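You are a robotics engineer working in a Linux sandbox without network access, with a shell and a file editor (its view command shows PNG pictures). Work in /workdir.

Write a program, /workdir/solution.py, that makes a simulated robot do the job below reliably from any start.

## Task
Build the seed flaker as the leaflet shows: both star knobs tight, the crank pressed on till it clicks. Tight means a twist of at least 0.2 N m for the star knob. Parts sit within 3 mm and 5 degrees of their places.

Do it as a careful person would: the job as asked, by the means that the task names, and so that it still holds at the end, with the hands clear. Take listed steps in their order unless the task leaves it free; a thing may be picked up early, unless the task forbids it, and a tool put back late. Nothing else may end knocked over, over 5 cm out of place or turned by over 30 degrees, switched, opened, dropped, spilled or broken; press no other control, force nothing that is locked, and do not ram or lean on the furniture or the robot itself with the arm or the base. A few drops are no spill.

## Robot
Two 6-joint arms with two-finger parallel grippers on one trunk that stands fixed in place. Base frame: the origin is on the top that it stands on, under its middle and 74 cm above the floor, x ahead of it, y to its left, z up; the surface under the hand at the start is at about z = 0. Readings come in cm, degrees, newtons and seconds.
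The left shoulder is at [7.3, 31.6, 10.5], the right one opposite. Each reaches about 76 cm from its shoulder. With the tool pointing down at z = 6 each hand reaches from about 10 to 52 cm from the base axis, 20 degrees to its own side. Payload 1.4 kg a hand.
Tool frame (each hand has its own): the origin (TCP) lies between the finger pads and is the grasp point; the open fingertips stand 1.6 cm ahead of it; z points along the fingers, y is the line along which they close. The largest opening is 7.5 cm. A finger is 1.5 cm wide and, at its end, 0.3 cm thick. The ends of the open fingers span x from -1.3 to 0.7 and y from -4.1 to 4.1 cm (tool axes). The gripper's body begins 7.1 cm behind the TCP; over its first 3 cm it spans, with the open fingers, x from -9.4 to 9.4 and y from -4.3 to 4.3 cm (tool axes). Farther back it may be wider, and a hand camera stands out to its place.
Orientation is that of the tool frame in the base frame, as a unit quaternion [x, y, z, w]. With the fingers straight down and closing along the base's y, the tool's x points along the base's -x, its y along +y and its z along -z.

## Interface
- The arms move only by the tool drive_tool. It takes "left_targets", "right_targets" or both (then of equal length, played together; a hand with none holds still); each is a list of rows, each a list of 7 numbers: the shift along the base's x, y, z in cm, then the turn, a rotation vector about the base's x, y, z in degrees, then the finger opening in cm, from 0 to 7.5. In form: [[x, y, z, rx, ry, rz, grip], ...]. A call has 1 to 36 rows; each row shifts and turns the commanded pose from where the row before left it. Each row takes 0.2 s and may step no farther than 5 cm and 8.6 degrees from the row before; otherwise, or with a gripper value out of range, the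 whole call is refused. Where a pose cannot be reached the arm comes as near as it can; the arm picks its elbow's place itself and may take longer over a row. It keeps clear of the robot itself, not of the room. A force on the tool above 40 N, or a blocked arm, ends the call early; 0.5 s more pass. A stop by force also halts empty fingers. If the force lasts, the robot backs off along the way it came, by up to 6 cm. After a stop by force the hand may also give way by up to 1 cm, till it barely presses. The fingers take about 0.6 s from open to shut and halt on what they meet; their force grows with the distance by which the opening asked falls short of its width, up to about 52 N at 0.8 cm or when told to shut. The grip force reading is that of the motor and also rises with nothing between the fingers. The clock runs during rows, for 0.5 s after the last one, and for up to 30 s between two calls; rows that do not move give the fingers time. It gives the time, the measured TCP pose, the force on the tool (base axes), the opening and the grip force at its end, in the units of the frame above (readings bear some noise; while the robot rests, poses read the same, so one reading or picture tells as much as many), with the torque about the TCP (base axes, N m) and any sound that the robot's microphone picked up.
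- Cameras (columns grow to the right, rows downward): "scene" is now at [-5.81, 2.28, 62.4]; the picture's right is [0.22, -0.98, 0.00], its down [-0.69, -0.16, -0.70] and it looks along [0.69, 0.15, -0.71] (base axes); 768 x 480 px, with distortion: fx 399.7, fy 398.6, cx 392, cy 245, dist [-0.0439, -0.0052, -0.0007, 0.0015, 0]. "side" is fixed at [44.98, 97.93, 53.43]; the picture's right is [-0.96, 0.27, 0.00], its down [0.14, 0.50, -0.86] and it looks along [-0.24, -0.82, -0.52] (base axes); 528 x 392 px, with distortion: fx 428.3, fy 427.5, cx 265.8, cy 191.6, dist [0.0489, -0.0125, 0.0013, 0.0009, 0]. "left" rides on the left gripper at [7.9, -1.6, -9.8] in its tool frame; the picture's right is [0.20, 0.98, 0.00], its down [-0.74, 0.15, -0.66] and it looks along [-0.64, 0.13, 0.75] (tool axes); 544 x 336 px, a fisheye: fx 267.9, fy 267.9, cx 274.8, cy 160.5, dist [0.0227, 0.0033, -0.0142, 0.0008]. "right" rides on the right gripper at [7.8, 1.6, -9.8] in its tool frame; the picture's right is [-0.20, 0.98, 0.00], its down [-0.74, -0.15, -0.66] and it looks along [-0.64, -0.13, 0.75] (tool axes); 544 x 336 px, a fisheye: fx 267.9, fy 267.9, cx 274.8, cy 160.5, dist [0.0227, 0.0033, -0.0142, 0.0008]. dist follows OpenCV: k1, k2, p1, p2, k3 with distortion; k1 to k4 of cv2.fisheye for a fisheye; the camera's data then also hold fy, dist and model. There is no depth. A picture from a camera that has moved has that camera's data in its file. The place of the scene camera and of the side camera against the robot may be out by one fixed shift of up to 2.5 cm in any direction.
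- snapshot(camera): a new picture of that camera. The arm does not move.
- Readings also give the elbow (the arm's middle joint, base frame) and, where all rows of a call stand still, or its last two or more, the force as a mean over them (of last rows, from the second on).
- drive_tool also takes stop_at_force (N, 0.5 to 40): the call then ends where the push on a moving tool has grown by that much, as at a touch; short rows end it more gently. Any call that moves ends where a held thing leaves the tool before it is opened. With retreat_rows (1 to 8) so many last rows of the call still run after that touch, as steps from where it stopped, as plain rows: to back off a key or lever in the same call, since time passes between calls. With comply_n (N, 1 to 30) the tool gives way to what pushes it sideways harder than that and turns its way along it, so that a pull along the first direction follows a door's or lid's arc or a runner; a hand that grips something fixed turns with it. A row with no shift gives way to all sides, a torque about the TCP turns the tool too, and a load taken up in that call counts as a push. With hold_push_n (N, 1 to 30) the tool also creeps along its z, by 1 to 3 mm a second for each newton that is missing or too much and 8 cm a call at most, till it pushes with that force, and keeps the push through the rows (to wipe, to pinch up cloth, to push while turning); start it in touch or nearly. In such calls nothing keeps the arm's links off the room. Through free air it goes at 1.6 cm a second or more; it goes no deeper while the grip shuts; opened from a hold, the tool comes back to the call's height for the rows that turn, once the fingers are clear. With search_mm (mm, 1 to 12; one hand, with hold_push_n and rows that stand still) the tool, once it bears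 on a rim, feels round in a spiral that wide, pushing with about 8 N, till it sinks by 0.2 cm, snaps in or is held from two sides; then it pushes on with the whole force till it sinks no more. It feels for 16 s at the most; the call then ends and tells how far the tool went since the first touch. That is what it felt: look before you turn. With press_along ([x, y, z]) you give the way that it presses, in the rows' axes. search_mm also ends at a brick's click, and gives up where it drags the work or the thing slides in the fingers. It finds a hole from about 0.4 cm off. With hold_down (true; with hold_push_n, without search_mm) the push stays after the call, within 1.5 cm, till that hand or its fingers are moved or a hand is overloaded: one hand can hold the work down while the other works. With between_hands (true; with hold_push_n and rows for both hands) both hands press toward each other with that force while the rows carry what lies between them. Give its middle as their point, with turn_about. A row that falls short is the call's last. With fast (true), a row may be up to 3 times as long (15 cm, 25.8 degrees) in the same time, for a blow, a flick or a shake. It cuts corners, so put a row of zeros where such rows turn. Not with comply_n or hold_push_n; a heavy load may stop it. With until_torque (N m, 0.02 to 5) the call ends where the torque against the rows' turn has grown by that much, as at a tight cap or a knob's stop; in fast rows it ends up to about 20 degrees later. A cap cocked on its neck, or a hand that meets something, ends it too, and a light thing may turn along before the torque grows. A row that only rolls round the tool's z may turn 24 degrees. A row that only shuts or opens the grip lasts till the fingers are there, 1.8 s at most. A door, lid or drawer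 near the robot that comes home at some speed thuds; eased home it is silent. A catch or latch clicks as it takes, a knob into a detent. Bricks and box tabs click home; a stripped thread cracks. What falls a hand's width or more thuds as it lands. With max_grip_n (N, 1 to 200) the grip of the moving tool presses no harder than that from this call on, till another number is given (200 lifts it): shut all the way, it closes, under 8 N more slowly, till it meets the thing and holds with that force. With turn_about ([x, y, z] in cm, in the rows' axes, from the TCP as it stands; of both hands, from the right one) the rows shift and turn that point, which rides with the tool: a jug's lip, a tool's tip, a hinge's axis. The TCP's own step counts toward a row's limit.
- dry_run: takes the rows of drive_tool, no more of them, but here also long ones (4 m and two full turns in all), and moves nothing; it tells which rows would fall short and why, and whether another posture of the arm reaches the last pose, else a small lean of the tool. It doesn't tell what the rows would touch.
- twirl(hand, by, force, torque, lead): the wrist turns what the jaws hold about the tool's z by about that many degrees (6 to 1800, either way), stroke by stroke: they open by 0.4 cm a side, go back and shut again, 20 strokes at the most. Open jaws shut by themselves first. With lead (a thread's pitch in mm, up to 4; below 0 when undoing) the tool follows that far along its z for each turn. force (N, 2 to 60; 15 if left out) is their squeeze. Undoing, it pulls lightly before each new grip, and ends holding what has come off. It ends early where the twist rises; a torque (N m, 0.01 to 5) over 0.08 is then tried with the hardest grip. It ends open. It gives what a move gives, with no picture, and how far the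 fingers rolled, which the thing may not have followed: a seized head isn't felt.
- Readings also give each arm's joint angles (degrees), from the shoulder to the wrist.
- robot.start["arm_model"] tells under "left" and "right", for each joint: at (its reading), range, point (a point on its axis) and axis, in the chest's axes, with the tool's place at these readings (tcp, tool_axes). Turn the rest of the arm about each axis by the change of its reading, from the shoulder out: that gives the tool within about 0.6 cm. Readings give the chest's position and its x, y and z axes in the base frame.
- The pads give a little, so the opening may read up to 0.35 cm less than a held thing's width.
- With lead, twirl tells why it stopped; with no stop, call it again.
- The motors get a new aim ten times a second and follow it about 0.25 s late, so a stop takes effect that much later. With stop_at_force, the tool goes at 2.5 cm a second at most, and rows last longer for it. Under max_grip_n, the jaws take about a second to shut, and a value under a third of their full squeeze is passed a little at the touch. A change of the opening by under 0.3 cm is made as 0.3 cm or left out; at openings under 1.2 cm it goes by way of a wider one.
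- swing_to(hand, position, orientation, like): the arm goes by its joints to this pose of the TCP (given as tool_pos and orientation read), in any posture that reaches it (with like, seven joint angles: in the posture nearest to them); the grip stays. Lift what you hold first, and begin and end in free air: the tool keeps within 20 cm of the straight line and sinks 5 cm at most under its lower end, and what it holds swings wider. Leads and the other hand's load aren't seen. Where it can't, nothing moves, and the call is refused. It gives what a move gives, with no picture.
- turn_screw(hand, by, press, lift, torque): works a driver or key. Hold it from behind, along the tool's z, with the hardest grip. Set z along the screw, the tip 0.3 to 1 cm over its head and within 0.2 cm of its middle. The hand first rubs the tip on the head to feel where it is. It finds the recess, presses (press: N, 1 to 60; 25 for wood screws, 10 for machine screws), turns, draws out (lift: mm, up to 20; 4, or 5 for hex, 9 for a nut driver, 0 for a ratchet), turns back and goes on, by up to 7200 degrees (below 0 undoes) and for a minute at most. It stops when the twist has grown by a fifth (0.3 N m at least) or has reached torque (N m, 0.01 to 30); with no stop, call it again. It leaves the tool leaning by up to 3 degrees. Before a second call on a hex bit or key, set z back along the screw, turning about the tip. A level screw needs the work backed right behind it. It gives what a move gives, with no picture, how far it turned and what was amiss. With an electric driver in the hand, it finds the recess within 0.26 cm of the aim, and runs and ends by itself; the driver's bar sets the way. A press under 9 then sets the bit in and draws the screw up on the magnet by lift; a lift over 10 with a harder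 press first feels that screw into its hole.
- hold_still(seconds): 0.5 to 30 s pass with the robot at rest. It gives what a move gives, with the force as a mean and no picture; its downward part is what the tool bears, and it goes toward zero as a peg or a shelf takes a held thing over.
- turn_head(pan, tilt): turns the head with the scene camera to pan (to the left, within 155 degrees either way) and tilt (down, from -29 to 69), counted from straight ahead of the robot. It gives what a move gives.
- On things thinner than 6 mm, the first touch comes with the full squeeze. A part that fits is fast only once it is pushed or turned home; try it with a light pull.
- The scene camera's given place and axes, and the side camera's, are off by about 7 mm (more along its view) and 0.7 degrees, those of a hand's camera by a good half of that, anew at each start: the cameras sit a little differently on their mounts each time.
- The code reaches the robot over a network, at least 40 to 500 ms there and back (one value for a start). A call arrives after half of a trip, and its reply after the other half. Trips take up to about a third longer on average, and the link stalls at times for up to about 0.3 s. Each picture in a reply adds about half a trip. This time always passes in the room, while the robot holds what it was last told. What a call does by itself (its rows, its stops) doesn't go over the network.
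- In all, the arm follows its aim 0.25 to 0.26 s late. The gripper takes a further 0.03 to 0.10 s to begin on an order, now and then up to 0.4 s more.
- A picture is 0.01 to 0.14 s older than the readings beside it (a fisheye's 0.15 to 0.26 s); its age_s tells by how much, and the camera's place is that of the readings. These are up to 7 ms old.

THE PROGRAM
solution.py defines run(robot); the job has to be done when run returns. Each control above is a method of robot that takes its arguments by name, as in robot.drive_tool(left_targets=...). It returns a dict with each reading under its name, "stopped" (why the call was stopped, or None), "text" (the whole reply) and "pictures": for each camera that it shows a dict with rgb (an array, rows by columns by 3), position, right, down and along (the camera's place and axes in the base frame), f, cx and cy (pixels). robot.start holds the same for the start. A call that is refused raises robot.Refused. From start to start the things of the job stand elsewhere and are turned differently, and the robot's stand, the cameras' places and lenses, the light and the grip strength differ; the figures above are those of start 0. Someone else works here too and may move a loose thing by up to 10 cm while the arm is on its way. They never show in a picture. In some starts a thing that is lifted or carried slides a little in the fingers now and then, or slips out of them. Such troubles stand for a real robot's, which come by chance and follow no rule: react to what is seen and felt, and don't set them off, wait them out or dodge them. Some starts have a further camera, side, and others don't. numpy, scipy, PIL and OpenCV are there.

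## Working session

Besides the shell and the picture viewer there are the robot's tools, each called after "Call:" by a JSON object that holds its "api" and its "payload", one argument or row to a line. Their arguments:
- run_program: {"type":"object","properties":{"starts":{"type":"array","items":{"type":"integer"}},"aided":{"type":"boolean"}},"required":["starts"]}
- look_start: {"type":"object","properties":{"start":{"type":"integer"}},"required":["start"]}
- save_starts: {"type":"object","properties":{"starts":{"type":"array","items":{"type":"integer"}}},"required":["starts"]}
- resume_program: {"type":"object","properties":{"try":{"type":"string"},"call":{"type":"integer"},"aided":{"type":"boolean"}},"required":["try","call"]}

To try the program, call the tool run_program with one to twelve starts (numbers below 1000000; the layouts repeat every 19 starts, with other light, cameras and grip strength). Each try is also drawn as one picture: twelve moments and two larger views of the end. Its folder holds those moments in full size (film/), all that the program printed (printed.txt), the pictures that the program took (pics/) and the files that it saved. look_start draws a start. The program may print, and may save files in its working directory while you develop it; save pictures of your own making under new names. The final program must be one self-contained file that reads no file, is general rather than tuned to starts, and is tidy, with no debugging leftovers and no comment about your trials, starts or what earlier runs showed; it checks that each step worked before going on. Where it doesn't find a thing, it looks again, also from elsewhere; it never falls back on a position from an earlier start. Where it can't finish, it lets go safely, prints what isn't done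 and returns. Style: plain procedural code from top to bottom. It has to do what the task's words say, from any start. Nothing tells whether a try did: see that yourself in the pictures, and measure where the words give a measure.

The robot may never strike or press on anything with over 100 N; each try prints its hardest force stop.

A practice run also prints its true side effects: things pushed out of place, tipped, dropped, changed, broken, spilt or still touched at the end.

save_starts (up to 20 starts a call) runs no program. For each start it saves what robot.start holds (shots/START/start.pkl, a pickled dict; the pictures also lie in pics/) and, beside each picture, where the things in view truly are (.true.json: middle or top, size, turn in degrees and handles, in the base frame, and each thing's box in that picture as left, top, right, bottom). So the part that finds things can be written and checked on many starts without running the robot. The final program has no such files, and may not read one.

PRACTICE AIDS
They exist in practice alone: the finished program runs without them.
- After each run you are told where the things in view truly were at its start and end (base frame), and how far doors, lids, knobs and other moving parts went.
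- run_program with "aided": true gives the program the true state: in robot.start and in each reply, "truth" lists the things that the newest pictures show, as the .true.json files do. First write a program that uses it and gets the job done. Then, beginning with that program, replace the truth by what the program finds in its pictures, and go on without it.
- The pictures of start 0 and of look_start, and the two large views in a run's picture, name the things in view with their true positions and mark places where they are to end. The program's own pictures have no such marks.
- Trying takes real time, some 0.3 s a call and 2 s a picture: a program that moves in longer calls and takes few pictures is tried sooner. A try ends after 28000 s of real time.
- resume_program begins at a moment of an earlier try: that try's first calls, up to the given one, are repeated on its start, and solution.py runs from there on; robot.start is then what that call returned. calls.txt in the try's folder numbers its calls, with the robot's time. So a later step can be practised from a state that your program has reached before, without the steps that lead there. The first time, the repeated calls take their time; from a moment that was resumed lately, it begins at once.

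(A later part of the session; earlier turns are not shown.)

```bash
cd /workdir; ls; wc -l src/*.py; cat build.py; cat solution.py; cat harness.py
```

```text
__pycache__
ba.py
ba1.pkl
ba_f.py
ba_p.py
ba_q.py
ba_r.py
build.py
cal.py
dbg.py
dev.py
dims_lin.pkl
dims_sq.pkl
fing.pkl
fing.py
flaker.py
geo.py
harness.py
kin.py
leaf.py
models.py
mont.py
old
pics
runs
shots
solution.py
src
start0
t1.py
t2.py
t3.py
t4.py
t5.py
t6.py
t7.py
v
vis.py
  101 src/10_geometry.py
  281 src/20_shapes.py
  225 src/30_state.py
  487 src/40_vision.py
  209 src/50_motion.py
  101 src/60_looking.py
 1404 total
import glob,sys
def text(upto='99'):
    return '\n\n'.join(open(f).read().rstrip('\n')+'\n' for f in sorted(glob.glob('/workdir/src/*.py')) if f.split('/')[-1][:2]<=upto)
if __name__=='__main__':
    open('/workdir/flaker.py','w').write(text())
import sys;sys.path.insert(0,'/workdir')
import harness,flaker as F,dbg,time
from flaker import *
def run(robot):
    r=harness.attach(robot,F);begin(r)
    P=survey();r.check('survey')
    dbg.mont([dbg.overlay(p)[80:] for p in P],'survey.png',3)
    print('; '.join(n+(' %.1f,%.1f/%.0f'%(*pose(n)[:2,3],yaw_of(pose(n))) if n in WORLD.found else ' NONE') for n in PARTS),time.time()-r.t0,r.tr)
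"""Development wrapper: logs calls and pictures, keeps checkpoints."""
import sys,os,pickle,time,copy
sys.path.insert(0,'/workdir')
import numpy as np, cv2
np.set_printoptions(precision=2,suppress=True,linewidth=170)
class Spy:
    def __init__(s,robot,F,n0=0):
        s.r=robot;s.start=robot.start;s.Refused=robot.Refused;s.n=n0;s.F=F;s.log=open('log.txt','w');s.t0=time.time();s.tr=0;s.keep=True
    def __getattr__(s,k):
        def f(**a):
            t=time.time();o=getattr(s.r,k)(**a);s.n+=1;s.tr+=time.time()-t
            if k=='snapshot':
                s.say('pic',a['camera'])
            else:
                hs=[h for h in('left','right') if h+'_targets' in a or a.get('hand')==h]
                s.say(k,{x:(len(y) if 'targets' in x else y) for x,y in a.items()},'t=%.0f'%o['time'],*[(o[h+'_tool_pos'],o[h+'_wrist_force'],o[h+'_grip_width']) for h in hs],o['stopped'] or '',
                      {x:y for x,y in o.items() if not x.startswith(('left_','right_','chest','head')) and 'allow a turn' not in x and x not in('time','stopped','text','pictures','truth')} or '')
            return o
        return f
    def say(s,*a): print(s.n,*a,file=s.log,flush=True)
def state(F): return {k:v for k,v in vars(F.WORLD).items() if k not in('robot','reply')}
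def attach(robot,F,resume=None,keep=True):
    n0=0
    if resume:
        n0,st=pickle.load(open(resume,'rb'))
    spy=Spy(robot,F,n0);os.makedirs('st',exist_ok=True)
    dev=F.developed
    def developed(camera,raw):
        p=dev(camera,raw);p.n=spy.n
        if keep: pickle.dump((camera,{**raw,'rgb':cv2.imencode('.png',raw['rgb'])[1]},state(F)),open('st/%04d.pkl'%spy.n,'wb'))
        return p
    F.developed=developed
    me=F.measure
    def measure(p,name,slip=0):
        f=me(p,name,slip)
        if f is not None and sys._getframe(1).f_code.co_name=='track':
            spy.say('   ',name,'wide' if np.ndim(slip) else '','q%.2f c%.2f s%.0f a%.0f'%(f.quality,f.colour,f.surprise,f.amount),'' if f.good else 'BAD')
        return f
    F.measure=measure
    def check(tag):
        pickle.dump((spy.n,state(F)),open('ck_%s.pkl'%tag.replace(' ','_'),'wb'));spy.say('CHECK',tag)
    spy.check=check;F.log=spy.say
    if resume:
        vars(F.WORLD).update(st,robot=spy)
    return spy
def load(F,fn):
    camera,raw,st=pickle.load(open(fn,'rb'));raw['rgb']=cv2.imdecode(raw['rgb'],1);vars(F.WORLD).update(st)
    return F.developed(camera,raw)
```

```bash
cd /workdir; cat src/10_geometry.py src/20_shapes.py
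```

```text
"""Build the seed flaker as its leaflet shows.

The parts are found by their colours and edges. One Kalman filter holds the poses of all parts
together with the errors of the arms and cameras, and every picture refines it. Each part is picked,
measured in the hand, lined up over its place under both hand cameras, put in and checked.
Lengths are in cm and angles in degrees; poses are 4 x 4 matrices.
"""
from itertools import product
from types import SimpleNamespace

import cv2
import numpy as np
from numpy.linalg import inv, norm
from scipy.sparse.csgraph import dijkstra
from scipy.spatial import ConvexHull

HANDS = ("left", "right")
RAD = np.pi / 180
UP = np.array([0.0, 0.0, 1.0])
WORLD = SimpleNamespace()


def log(*words):
    pass


class Trouble(Exception):
    """A step did not work."""


# ---------------------------------------------------------------------------------------- geometry

def frame(shift=(0, 0, 0), turn=(0, 0, 0)):
    """The pose with that shift and that rotation vector or matrix."""
    T = np.eye(4)
    T[:3, 3] = shift
    T[:3, :3] = turn if np.ndim(turn) == 2 else cv2.Rodrigues(np.asarray(turn, float) * RAD)[0]
    return T


def at(x=0, y=0, z=0, yaw=0):
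    return frame((x, y, z), (0, 0, yaw))


def turned(x=0, y=0, z=0):
    return frame(turn=(x, y, z))


def turn_of(T):
    R = T[:3, :3]
    half = np.array([R[2, 1] - R[1, 2], R[0, 2] - R[2, 0], R[1, 0] - R[0, 1]]) / 2
    if np.trace(R) > 2.9:
        return half * (1 + half @ half / 6) / RAD
    return cv2.Rodrigues(R)[0].ravel() / RAD


def twist(six):
    return frame(six[:3], six[3:])


def twist_of(T):
    return np.concatenate([T[:3, 3], turn_of(T)])


def yaw_of(T):
    return np.arctan2(T[1, 0], T[0, 0]) / RAD


def wrapped(angle, period=360):
    return (angle + period / 2) % period - period / 2


def heading(angle):
    return np.array([np.cos(angle * RAD), np.sin(angle * RAD), 0])


def bearing(vector):
    return np.arctan2(vector[1], vector[0]) / RAD


def apply(T, points):
    return np.asarray(points) @ T[:3, :3].T + T[:3, 3]


def adjoint(T):
    """Carries a small twist in the frame T over to the frame that T is given in."""
    x, y, z = T[:3, 3] * RAD
    A = np.zeros((6, 6))
    A[:3, :3] = A[3:, 3:] = T[:3, :3]
    A[:3, 3:] = np.array([[0, -z, y], [z, 0, -x], [-y, x, 0]]) @ T[:3, :3]
    return A


def between(A, B, share):
    R = frame(turn=turn_of(B @ inv(A)) * share)[:3, :3] @ A[:3, :3]
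    return frame(A[:3, 3] + (B[:3, 3] - A[:3, 3]) * share, R)


def tool_at(point, azimuth=0, tilt=0, lean=0):
    """A tool pose that points down, tilted forward about its closing line and leant sideways."""
    return at(*point, azimuth) @ turned(x=lean) @ turned(y=180 - tilt)
# ------------------------------------------------------------------------------------------ shapes
# A shape has sharp edges (rows of point, direction and share of the edge), cones whose outline
# depends on the view, and convex solids with a colour each.

ALONG_X, ALONG_Y = turned(y=90), turned(x=-90)
FOOT_TOP, SLOT_FLOOR, SIDE_TOP, AXLE_HEIGHT, PLATE_TOP, STUD_TIP = 2.6, 1.0, 12.5, 9.05, 13.5, 14.2
SIDE_X, NOTCH_Y, GROOVE_Y = 4.0, 1.65, 3.92


def new_shape():
    return {"edges": [np.zeros((0, 7))], "cones": [], "solids": [], "colours": []}


def line(a, b, step=0.4):
    a, b = np.array(a, float), np.array(b, float)
    n = max(1, int(norm(b - a) / step))
    rows = np.empty((n, 7))
    rows[:, :3] = a + (b - a) * (np.arange(n)[:, None] + 0.5) / n
    rows[:, 3:6], rows[:, 6] = (b - a) / norm(b - a), 1 / n
    return rows


def ring(T, radius, first=0, span=360):
    n = int(max(span / 30, radius * span * RAD / 0.4))
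    a = (first + span * (np.arange(n) + 0.5) / n) * RAD
    c, s = np.cos(a), np.sin(a)
    return np.c_[apply(T, np.c_[radius * c, radius * s, 0 * a]), np.c_[-s, c, 0 * a] @ T[:3, :3].T,
                 np.full(n, span / 90 / n)]


def corners(xs, ys, zs):
    return np.array(list(product(xs, ys, zs)), float)


def add_solid(shape, points, colour):
    shape["solids"].append(np.array(points, float))
    shape["colours"].append(colour)


def add_path(shape, points, closed=True, step=0.4):
    ends = list(points[1:]) + list(points[:1] if closed else [])
    shape["edges"] += [line(a, b, step) for a, b in zip(points, ends)]


def add_rectangle(shape, xs, ys, z, step=0.4):
    add_path(shape, corners(xs, ys, [z])[[0, 1, 3, 2]], step=step)


def add_box(shape, xs, ys, zs, colour, step=0.4):
    for z in zs:
        add_rectangle(shape, xs, ys, z, step)
    shape["edges"] += [line((x, y, zs[0]), (x, y, zs[1]), step) for x in xs for y in ys]
    add_solid(shape, corners(xs, ys, zs), colour)


def add_lathe(shape, T, profile, rims, colour):
    """A turned body about the z of T; profile is (z, radius) pairs, rims picks the sharp ones."""
    circle = np.array([heading(a) for a in range(0, 360, 24)])
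    shape["edges"] += [ring(T @ at(z=profile[i][0]), profile[i][1]) for i in rims]
    for (z0, r0), (z1, r1) in zip(profile, profile[1:]):
        shape["cones"].append((T, z0, r0, z1, r1))
        add_solid(shape, apply(T, np.vstack([circle * r0 + z0 * UP, circle * r1 + z1 * UP])), colour)


def add_rounded_rims(shape, a, b, radius, heights):
    for z, s in product(heights, (-1, 1)):
        shape["edges"] += [line((radius - a, s * b, z), (a - radius, s * b, z), 0.55),
                           line((s * a, radius - b, z), (s * a, b - radius, z), 0.55),
                           ring(at(s * (a - radius), s * (b - radius), z), radius, 90 - 90 * s, 90),
                           ring(at(-s * (a - radius), s * (b - radius), z), radius, 180 - 90 * s, 90)]


def finished(shape, rests=(), period=360):
    """Adds what the searches and the clearance checks need; period is the symmetry about z."""
    faces, points, spots, tints = [], [], [], []
    for solid, colour in zip(shape["solids"], shape["colours"]):
        planes = ConvexHull(solid).equations
        planes = planes[np.unique(planes.round(3), axis=0, return_index=True)[1]]
        faces.append(planes)
        touching = (np.abs(solid @ planes[:, :3].T + planes[:, 3]) < 0.01).astype(int)
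        for i, j in zip(*np.nonzero(np.triu(touching @ touching.T >= 2, 1))):
            if norm(solid[i] - solid[j]) > 1.2:
                points.append(line(solid[i], solid[j], 0.7)[:, :3])
        points.append(solid)
        inner = (solid + (solid.mean(0) - solid) * 0.4)[::max(1, len(solid) // 7)]
        spots += list(inner)
        tints += [colour] * len(inner)
    points = np.vstack(points)
    points = points[np.unique((points / 0.25).round(), axis=0, return_index=True)[1]]
    middle = (points.min(0) + points.max(0)) / 2
    keep = [i for i, tint in enumerate(tints) if tint]
    keep = keep[::1 + len(keep) // 32]
    shape.update(edges=np.vstack(shape["edges"]), planes=np.vstack(faces), points=points,
                 starts=np.cumsum([0] + [len(f) for f in faces[:-1]]), middle=middle,
                 radius=norm(points - middle, axis=1).max(), spots=np.array(spots)[keep],
                 tints=[tints[i] for i in keep], rests=list(rests) or [np.eye(4)], period=period)
    return shape


def foot_shape():
    """Its label is on the face towards -y."""
    shape = new_shape()
    add_rounded_rims(shape, 7.48, 6.48, 0.8, (0, FOOT_TOP))
    for s in (-1, 1):
        for z in (SLOT_FLOOR, FOOT_TOP):
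            add_rectangle(shape, (s * SIDE_X - 0.76, s * SIDE_X + 0.76), (-4.86, 4.86), z, 0.5)
        add_solid(shape, np.vstack([corners((-7.45, 7.45), (s * 4.86, s * 5.9), (0, FOOT_TOP)),
                                    corners((-6.9, 6.9), [s * 6.45], (0, FOOT_TOP))]), "green")
        add_solid(shape, corners((s * 4.76, s * 7.45), (-5.5, 5.5), (0, FOOT_TOP)), "green")
    add_solid(shape, corners((-3.24, 3.24), (-5.5, 5.5), (0, FOOT_TOP)), "green")
    add_solid(shape, corners((-7, 7), (-6, 6), (0, SLOT_FLOOR)), None)
    return finished(shape, period=180)


def side_shape():
    """Its grooves are in the face towards +x."""
    shape = new_shape()
    t, w, h, notch, floor, deep = 0.7, 4.79, 11.5, 7.55, 5.5, 0.25
    n0, n1, g0, g1 = NOTCH_Y - 0.55, NOTCH_Y + 0.55, GROOVE_Y - 0.26, GROOVE_Y + 0.26
    add_rectangle(shape, (-t, t), (-w, w), 0, 0.45)
    add_rectangle(shape, (-t, t), (-n0, n0), h, 0.45)
    for s in (-1, 1):
        add_path(shape, [(x, s * y, h) for x, y in ((-t, n1), (t, n1), (t, g0), (deep, g0), (deep, g1),
                                                    (t, g1), (t, w), (-t, w))])
        add_rectangle(shape, (-t, t), (s * n0, s * n1), notch, 0.5)
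        add_path(shape, [(t, s * y, z) for y, z in ((g0, h), (g0, floor), (g1, floor), (g1, h))], False, 0.6)
        for x, (y, z) in product((-t, t), ((w, 0), (n0, notch), (n1, notch))):
            shape["edges"].append(line((x, s * y, z), (x, s * y, h), 0.55))
        for x, ys in ((t, (n1, g0)), (deep, (n1, w)), (t, (g1, w))):
            add_solid(shape, corners((-t, x), s * np.array(ys), (floor - 1, h)), "wood" if x == deep else None)
    for y, zs in ((w, (0, floor)), (g0, (floor - 1, notch)), (n0, (notch - 1, h))):
        add_solid(shape, corners((-t, t), (-y, y), zs), "wood")
    add_lathe(shape, at(), [(h, 0.26), (13.15, 0.26)], [], None)
    return finished(shape)


def roller_shape(end):
    """Its axis is x, and its shaft ends at -5.2 and at end."""
    shape = new_shape()
    add_lathe(shape, ALONG_X, [(-3.14, 1.59), (3.14, 1.59)], [0, 1], "steel")
    add_lathe(shape, ALONG_X, [(-5.2, 0.47), (-3.14, 0.47)], [0], "steel")
    add_lathe(shape, ALONG_X, [(3.14, 0.47), (end, 0.47)], [1], "steel")
    return finished(shape, [at(z=1.6)], 360 if end > 5.2 else 180)


def block_shape():
    shape = new_shape()
    add_box(shape, (-0.69, 0.69), (-0.49, 0.49), (0, 3), "brass", 0.25)
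    for s in (-1, 1):
        add_box(shape, (s * 0.79, s * 1.03), (-0.785, 0.785), (1.48, 3), "brass", 0.25)
    return finished(shape, period=180)


def panel_shape():
    shape = new_shape()
    add_box(shape, (-3.7, 3.7), (-0.2, 0.2), (0, 6), "cream", 0.35)
    return finished(shape, period=180)


def top_shape():
    shape = new_shape()
    add_rounded_rims(shape, 5.2, 4.8, 0.45, (0, 1))
    shape["edges"] += [ring(at(z=1), 1.65), ring(at(-SIDE_X, 0, 1), 0.355), ring(at(SIDE_X, 0, 1), 0.355)]
    for s in (-1, 1):
        add_solid(shape, corners((s * 1.65, s * 5.15), (-4.65, 4.65), (0, 1)), "wood")
        add_solid(shape, corners((-5.05, 5.05), (s * 1.65, s * 4.75), (0, 1)), "wood")
    return finished(shape, [at(z=1), at()], 180)


def knob_shape():
    shape = new_shape()
    add_lathe(shape, at(), [(0, 1.24), (1.6, 1.32)], [0, 1], "red")
    shape["edges"].append(ring(at(z=1.6), 0.28))
    return finished(shape, period=0)


def crank_shape():
    """The origin is the mouth of its bore, x runs into the bore and y along the arm."""
    shape = new_shape()
    add_lathe(shape, ALONG_X, [(0, 1.09), (1.55, 1.09)], [0, 1], "steel")
    shape["edges"].append(ring(ALONG_X, 0.56))
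    shape["edges"] += [line((x, -0.4, z), (x, 5.8, z)) for x in (1.55, 2.04) for z in (-0.9, 0.9)]
    add_solid(shape, corners((1.55, 2.04), (-0.9, 6.3), (-0.9, 0.9)), None)
    add_lathe(shape, at(y=5.47) @ ALONG_X, [(2.2, 0.8), (3.0, 1.03), (4.75, 1.03), (5.55, 0.74)], [3], "wood")
    return finished(shape, [at(z=1.08)])


def drawer_shape():
    """The origin is at the bottom of the front plate's back, and y runs to the rear."""
    shape = new_shape()
    a, length, h, wall = 3.2, 9.58, 3.37, 0.34
    add_box(shape, (-4, 4), (-0.6, 0), (0, 3.6), "wood")
    for x, front, rear, z in ((a, 0, length, 0), (a, 0, length, h), (a - wall, 0.4, length - wall, h)):
        add_path(shape, [(-x, front, z), (-x, rear, z), (x, rear, z), (x, front, z)], False, 0.5)
    for s in (-1, 1):
        shape["edges"].append(line((s * a, length, 0), (s * a, length, h)))
        add_solid(shape, corners((s * (a - wall), s * a), (0, length), (0, h)), "wood")
    add_solid(shape, corners((-a, a), (length - wall, length), (0, h)), "wood")
    add_solid(shape, corners((-a, a), (0, length), (0, wall)), "wood")
    add_lathe(shape, at(z=2.02) @ ALONG_Y, [(-2.2, 0.6), (-0.6, 0.66)], [0], None)
    return finished(shape)


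def hopper_shape():
    shape = new_shape()
    add_lathe(shape, at(), [(0, 1.6), (2.95, 2.15), (5.1, 3.56), (7, 3.52)], [0, 3], "copper")
    return finished(shape, period=0)


def lid_shape():
    shape = new_shape()
    add_lathe(shape, at(), [(0.69, 3.7), (1.2, 3.7)], [0, 1], "wood")
    add_lathe(shape, at(), [(1.2, 0.91), (3.4, 0.91)], [1], "wood")
    return finished(shape, period=0)


def finger_shape(s):
    """One finger of a shut gripper in the tool's frame; s tells on which side of y it is."""
    shape = new_shape()
    tip, far_tip, far_root, root, nail, knee, shoulder = np.array([
        (0.56, -0.03, 1.55), (-0.64, -0.04, 1.33), (-4.87, 0.21, -3.32), (0.66, 0.33, -5.22),
        (0.63, 0.28, 1.57), (0.63, 0.76, -1.12), (0.66, 2.03, -4.22)]) * (1, s, 1)
    add_path(shape, [root, tip, far_tip, far_root], False, 0.25)
    add_path(shape, [nail, knee, shoulder], False, 0.2)
    add_solid(shape, [tip, far_tip, far_root, root, nail, knee], None)
    add_solid(shape, [knee, shoulder, far_root, root], None)
    add_solid(shape, np.vstack([corners((-6.6, 1.1), (s * 0.2, s * 2.9), (-7.1, -6.0)),
                                [shoulder, far_root]]), None)
    return finished(shape)


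def palm_shape():
    shape = new_shape()
    add_solid(shape, corners((-9.4, 2.0), (-4.5, 4.5), (-13.5, -7.1)), None)
    add_solid(shape, corners((1.0, 10.0), (-4.0, 4.0), (-13.5, -7.1)), None)
    return finished(shape)


SHAPES = {"foot": foot_shape(), "side": side_shape(), "long": roller_shape(8.0), "short": roller_shape(5.2),
          "block": block_shape(), "panel": panel_shape(), "top": top_shape(), "knob": knob_shape(),
          "crank": crank_shape(), "drawer": drawer_shape(), "hopper": hopper_shape(), "lid": lid_shape()}
FINGERS, PALM = {s: finger_shape(s) for s in (-1, 1)}, palm_shape()
PARTS = ("foot", "knob 1", "knob 2", "hopper", "side 1", "side 2", "top", "drawer", "lid", "block 1", "block 2",
         "block 3", "block 4", "long roller", "short roller", "crank", "panel 1", "panel 2")


def kind_of(name):
    return name.split()[0]


def shape_of(name):
    return SHAPES[kind_of(name)]


def outline(shape, eye):
    """The sharp edges and the outlines of the round faces, as seen from eye."""
    rows = [shape["edges"]]
    for T, z0, r0, z1, r1 in shape["cones"]:
        x, y, z = (eye - T[:3, 3]) @ T[:3, :3]
        cosine = (r0 + (z - z0) * (r1 - r0) / (z1 - z0)) / (np.hypot(x, y) + 1e-9)
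        for s in (-1, 1) if abs(cosine) < 1 else ():
            out = heading(bearing((x, y)) + s * np.arccos(cosine) / RAD)
            rows.append(line(*apply(T, [out * r0 + z0 * UP, out * r1 + z1 * UP]), 0.35))
    return np.vstack(rows)


def distance_to(shape, points):
    """How far the points lie outside the shape at least; below zero inside it."""
    heights = shape["planes"][:, :3] @ points.T + shape["planes"][:, 3:]
    return np.maximum.reduceat(heights, shape["starts"]).min(0)


def behind(shape, points, eye, grow):
    """Which points the shape, grown by so much, hides from eye."""
    planes, starts = shape["planes"], shape["starts"]
    here = planes[:, :3] @ points.T + (planes[:, 3:] - grow)
    there = (planes[:, :3] @ eye + planes[:, 3] - grow)[:, None]
    cross = here / np.where(np.abs(here - there) < 1e-9, 1e-9, here - there)
    enter = np.maximum.reduceat(np.where(here > 0, np.where(there > 0, 2, cross), 0), starts)
    leave = np.minimum.reduceat(np.where((here <= 0) & (there > 0), cross, 1), starts)
    return (enter < leave).any(0)
```

```bash
cd /workdir; cat src/30_state.py
```

```text
# -------------------------------------------------------------------------------- what is believed
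# Poses form a tree of nodes. WORLD.cover is the covariance of the small twists by which all nodes
# may be off, and of each arm's joint offsets and sag.

JOINTS = [0, 1, 3, 4, 5, 6]
PLAY = np.array([0.06, 0.06, 0.06, 0.15, 0.15, 0.15])
RESTING = np.array([0, 0, 0.03, 0.25, 0.25, 0])
SLIDING = np.array([1, 1, 0, 0, 0, 8.0])


def add_unknowns(sigma):
    n = len(WORLD.cover)
    WORLD.cover = np.pad(WORLD.cover, (0, len(sigma)))
    WORLD.cover[n:, n:] = np.diag(np.square(sigma))
    return slice(n, n + len(sigma))


def set_node(name, parent, local, sigma=(0,) * 6, axes=None):
    """Starts a node afresh at a pose in its parent."""
    rows = WORLD.nodes[name].rows if name in WORLD.nodes else add_unknowns(np.zeros(6))
    WORLD.nodes[name] = SimpleNamespace(parent=parent, local=local, rows=rows)
    WORLD.cover[rows] = WORLD.cover[:, rows] = 0
    loosen(name, sigma, axes)


def spread_of(name, sigma, axes=None):
    """The covariance of a move of the node by about sigma, in its own frame or in the frame axes."""
    mix = np.eye(6) if axes is None else adjoint(inv(pose(name)) @ axes)
    return mix @ np.diag(np.square(sigma)) @ mix.T


def loosen(name, sigma, axes=None):
    rows = WORLD.nodes[name].rows
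    WORLD.cover[rows, rows] += spread_of(name, sigma, axes)


def level(T):
    return frame(T[:3, 3])


def pose(name):
    if name is None:
        return np.eye(4)
    node = WORLD.nodes[name]
    if name in HANDS:
        return true_tool(name, WORLD.arms[name].q)
    return pose(node.parent) @ node.local


def relative(name, other):
    return inv(pose(other)) @ pose(name)


def sensitivity(name):
    """The twist of the node in the base frame for each of the unknowns."""
    if name is None:
        return np.zeros((6, len(WORLD.cover)))
    node = WORLD.nodes[name]
    J = sensitivity(node.parent)
    J[:, node.rows] += adjoint(pose(name))
    if name in HANDS:
        arm = WORLD.arms[name]
        _, points, axes = chain(arm, arm.q + bend(arm, arm.q))
        joints = np.vstack([np.cross(points, axes).T * RAD, axes.T])
        J[:, arm.rows] += np.hstack([joints, joints[:, 1:4] * weight_on_joints(arm, arm.q)])
    return J


def relative_sensitivity(name, other):
    return adjoint(inv(pose(name))) @ (sensitivity(name) - sensitivity(other))


def doubt(name, other):
    """The covariance of the node's pose against the other node, along its own axes."""
    A = relative_sensitivity(name, other)
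    return A @ WORLD.cover @ A.T


def hand_over(name, parent):
    """Lets the node ride on another parent from now on."""
    node, step = WORLD.nodes[name], np.eye(len(WORLD.cover))
    step[node.rows] = relative_sensitivity(name, parent)
    node.local, node.parent = relative(name, parent), parent
    WORLD.cover = step @ WORLD.cover @ step.T


def learn(name, other, measured, information, pull=np.zeros(6)):
    """Takes in a measured pose of a node against another; pull is what the data still ask for there."""
    done = np.zeros(len(WORLD.cover))
    for _ in range(3):
        A = relative_sensitivity(name, other)
        spread = WORLD.cover @ A.T
        gain = spread @ inv(np.eye(6) + information @ A @ spread)
        step = gain @ (pull + information @ (twist_of(inv(relative(name, other)) @ measured) + A @ done)) - done
        done += step
        for node in WORLD.nodes.values():
            node.local = node.local @ twist(step[node.rows])
        for arm in WORLD.arms.values():
            arm.errors = arm.errors + step[arm.rows]
        if np.abs(step).max() < 0.2:
            break
    cover = WORLD.cover - gain @ information @ spread.T
    WORLD.cover = (cover + cover.T) / 2


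def chain(arm, q):
    """The tool's pose, and the points and axes of the joints, for these joint angles."""
    R, shift, points, axes = np.eye(3), np.zeros(3), np.empty((6, 3)), np.empty((6, 3))
    for i, turn in enumerate(arm.axes * ((q - arm.zero) * RAD)[:, None]):
        points[i], axes[i] = R @ arm.points[i] + shift, R @ arm.axes[i]
        R = R @ cv2.Rodrigues(turn)[0]
        shift = points[i] - R @ arm.points[i]
    return frame(shift, R) @ arm.tool, points, axes


def jacobian(arm, q):
    T, points, axes = chain(arm, q)
    a, b = axes.T, (T[:3, 3] - points).T * RAD
    return T, np.array([a[1] * b[2] - a[2] * b[1], a[2] * b[0] - a[0] * b[2], a[0] * b[1] - a[1] * b[0], *a])


def joints_for(arm, T, q=None):
    """The joint angles that bring the arm's model to T, or None."""
    if q is None:
        q = np.array([0, 15, 90, 60, 90, 0.0])
        reach = bearing(T[:3, 3] - 12 * T[:3, 2] - arm.points[0])
        q[0] = wrapped(reach - bearing(arm.points[1] - arm.points[0])) * arm.axes[0, 2] + arm.zero[0]
        q[5] = turn_of(inv(chain(arm, q)[0]) @ T)[2] * (arm.axes[5] @ arm.tool[:3, 2])
    weights = np.array([1, 1, 1, 0.3, 0.3, 0.3])
    for _ in range(25):
        now, J = jacobian(arm, q)
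        error = np.concatenate([T[:3, 3] - now[:3, 3], turn_of(T[:3, :3] @ now[:3, :3].T)]) * weights
        if np.abs(error).max() < 5e-4:
            return wrapped(q)
        J = J * weights[:, None]
        step = np.linalg.solve(J.T @ J + 2e-5 * np.eye(6), J.T @ error)
        q = q + step * min(1, 25 / np.abs(step).max())
    return None


def weight_on_joints(arm, q):
    """Roughly the torque of the arm's weight (N m) about the three pitching joints."""
    T, points, axes = chain(arm, q)
    middles = np.array([(points[1] + points[2]) / 2, (points[2] + points[3]) / 2, (points[4] + T[:3, 3]) / 2])
    masses, out = np.array([1.4, 1.0, 1.6]), np.array([axes[1, 1], -axes[1, 0], 0])
    return np.array([0.098 * masses[i:] @ (middles[i:] - points[i + 1]) @ out for i in range(3)])


def bend(arm, q):
    """By how much the true joint angles differ from those that the motors read."""
    offsets = arm.errors[:6].copy()
    offsets[1:4] += arm.errors[6:] * weight_on_joints(arm, q)
    return offsets


def true_tool(hand, q):
    arm = WORLD.arms[hand]
    stand = pose(hand + " stand") @ arm.unstand
    return stand @ chain(arm, q + bend(arm, q))[0] @ WORLD.nodes[hand].local


def motors_for(hand, T, near=None):
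    """The motor angles that truly bring the tool to T, or None."""
    arm = WORLD.arms[hand]
    q = joints_for(arm, inv(pose(hand + " stand") @ arm.unstand) @ T @ inv(WORLD.nodes[hand].local), near)
    return None if q is None else q - bend(arm, q - arm.errors[:6])


def joint_margin(hand, q):
    limits = WORLD.arms[hand].limits
    return -99 if q is None else min((q - limits[:, 0]).min(), (limits[:, 1] - q).min())


def read_tool(reply, hand):
    x, y, z, w = np.array(reply[hand + "_orientation"], float)
    axis = np.array([x, y, z])
    return frame(reply[hand + "_tool_pos"], axis / (norm(axis) + 1e-12) * 2 * np.arctan2(norm(axis), w) / RAD)


def read_camera(picture):
    u, _, v = np.linalg.svd(np.array([picture["right"], picture["down"], picture["along"]], float).T)
    return frame(picture["position"], u @ v)


def note_tool(hand, T, near):
    """Takes in a new reading of the tool's pose: the farther it went, the more of its play is new."""
    arm, node = WORLD.arms[hand], WORLD.nodes[hand]
    q = joints_for(arm, T, near)
    q = near if q is None else q
    kept = np.exp(-norm(q - arm.q) / 50)
    arm.q, node.local = q, twist(twist_of(node.local) * kept)
    WORLD.cover[node.rows] *= kept
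    WORLD.cover[:, node.rows] *= kept
    loosen(hand, PLAY * np.sqrt(1.005 - kept ** 2))


def note(reply):
    for hand in HANDS:
        note_tool(hand, read_tool(reply, hand), np.array(reply[hand + "_joint angles"], float)[JOINTS])
        WORLD.arms[hand].width = reply[hand + "_grip_width"]
    WORLD.reply = reply
    return reply


def begin(robot):
    start = robot.start
    vars(WORLD).update(robot=robot, cover=np.zeros((0, 0)), nodes={}, arms={}, found=set(), fitted={},
                       trays=[], unknown=[], dice=np.random.default_rng(1))
    chest = frame(start["chest position"], np.array(start["chest axes"], float).T)
    for hand in HANDS:
        model = start["arm_model"][hand]
        axes = np.array(model["axis"], float)[JOINTS] @ chest[:3, :3].T
        u, _, v = np.linalg.svd(np.array(model["tool_axes"], float).T)
        zero, read = np.array(model["at"], float)[JOINTS], read_tool(start, hand)
        arm = WORLD.arms[hand] = SimpleNamespace(
            zero=zero, q=zero, limits=np.array(model["range"], float)[JOINTS], tool=chest @ frame(model["tcp"], u @ v),
            points=apply(chest, model["point"])[JOINTS], axes=axes / norm(axes, axis=1, keepdims=True),
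            errors=np.array([0, 0, 0, 0, 0, 0, 0.1, 0.2, 0.1]), rows=add_unknowns([2.5] * 6 + [0.15, 0.25, 0.3]),
            aim=read, lag=np.zeros(6), planned=zero, course=np.zeros(6), grip=min(7.5, start[hand + "_grip_width"]), holds=None,
            lens=start["pictures"][hand], mount=inv(read) @ read_camera(start["pictures"][hand]))
        arm.unstand = at(*-arm.points[0, :2])
        set_node(hand + " stand", None, inv(arm.unstand), [0.7, 0.7, 0.7, 0.5, 0.5, 0.1])
        set_node(hand, hand + " stand", at(), PLAY)
        set_node(hand + " eye", hand, arm.mount, [0.25, 0.25, 0.6, 0.3, 0.3, 0.3])
    note(start)
```

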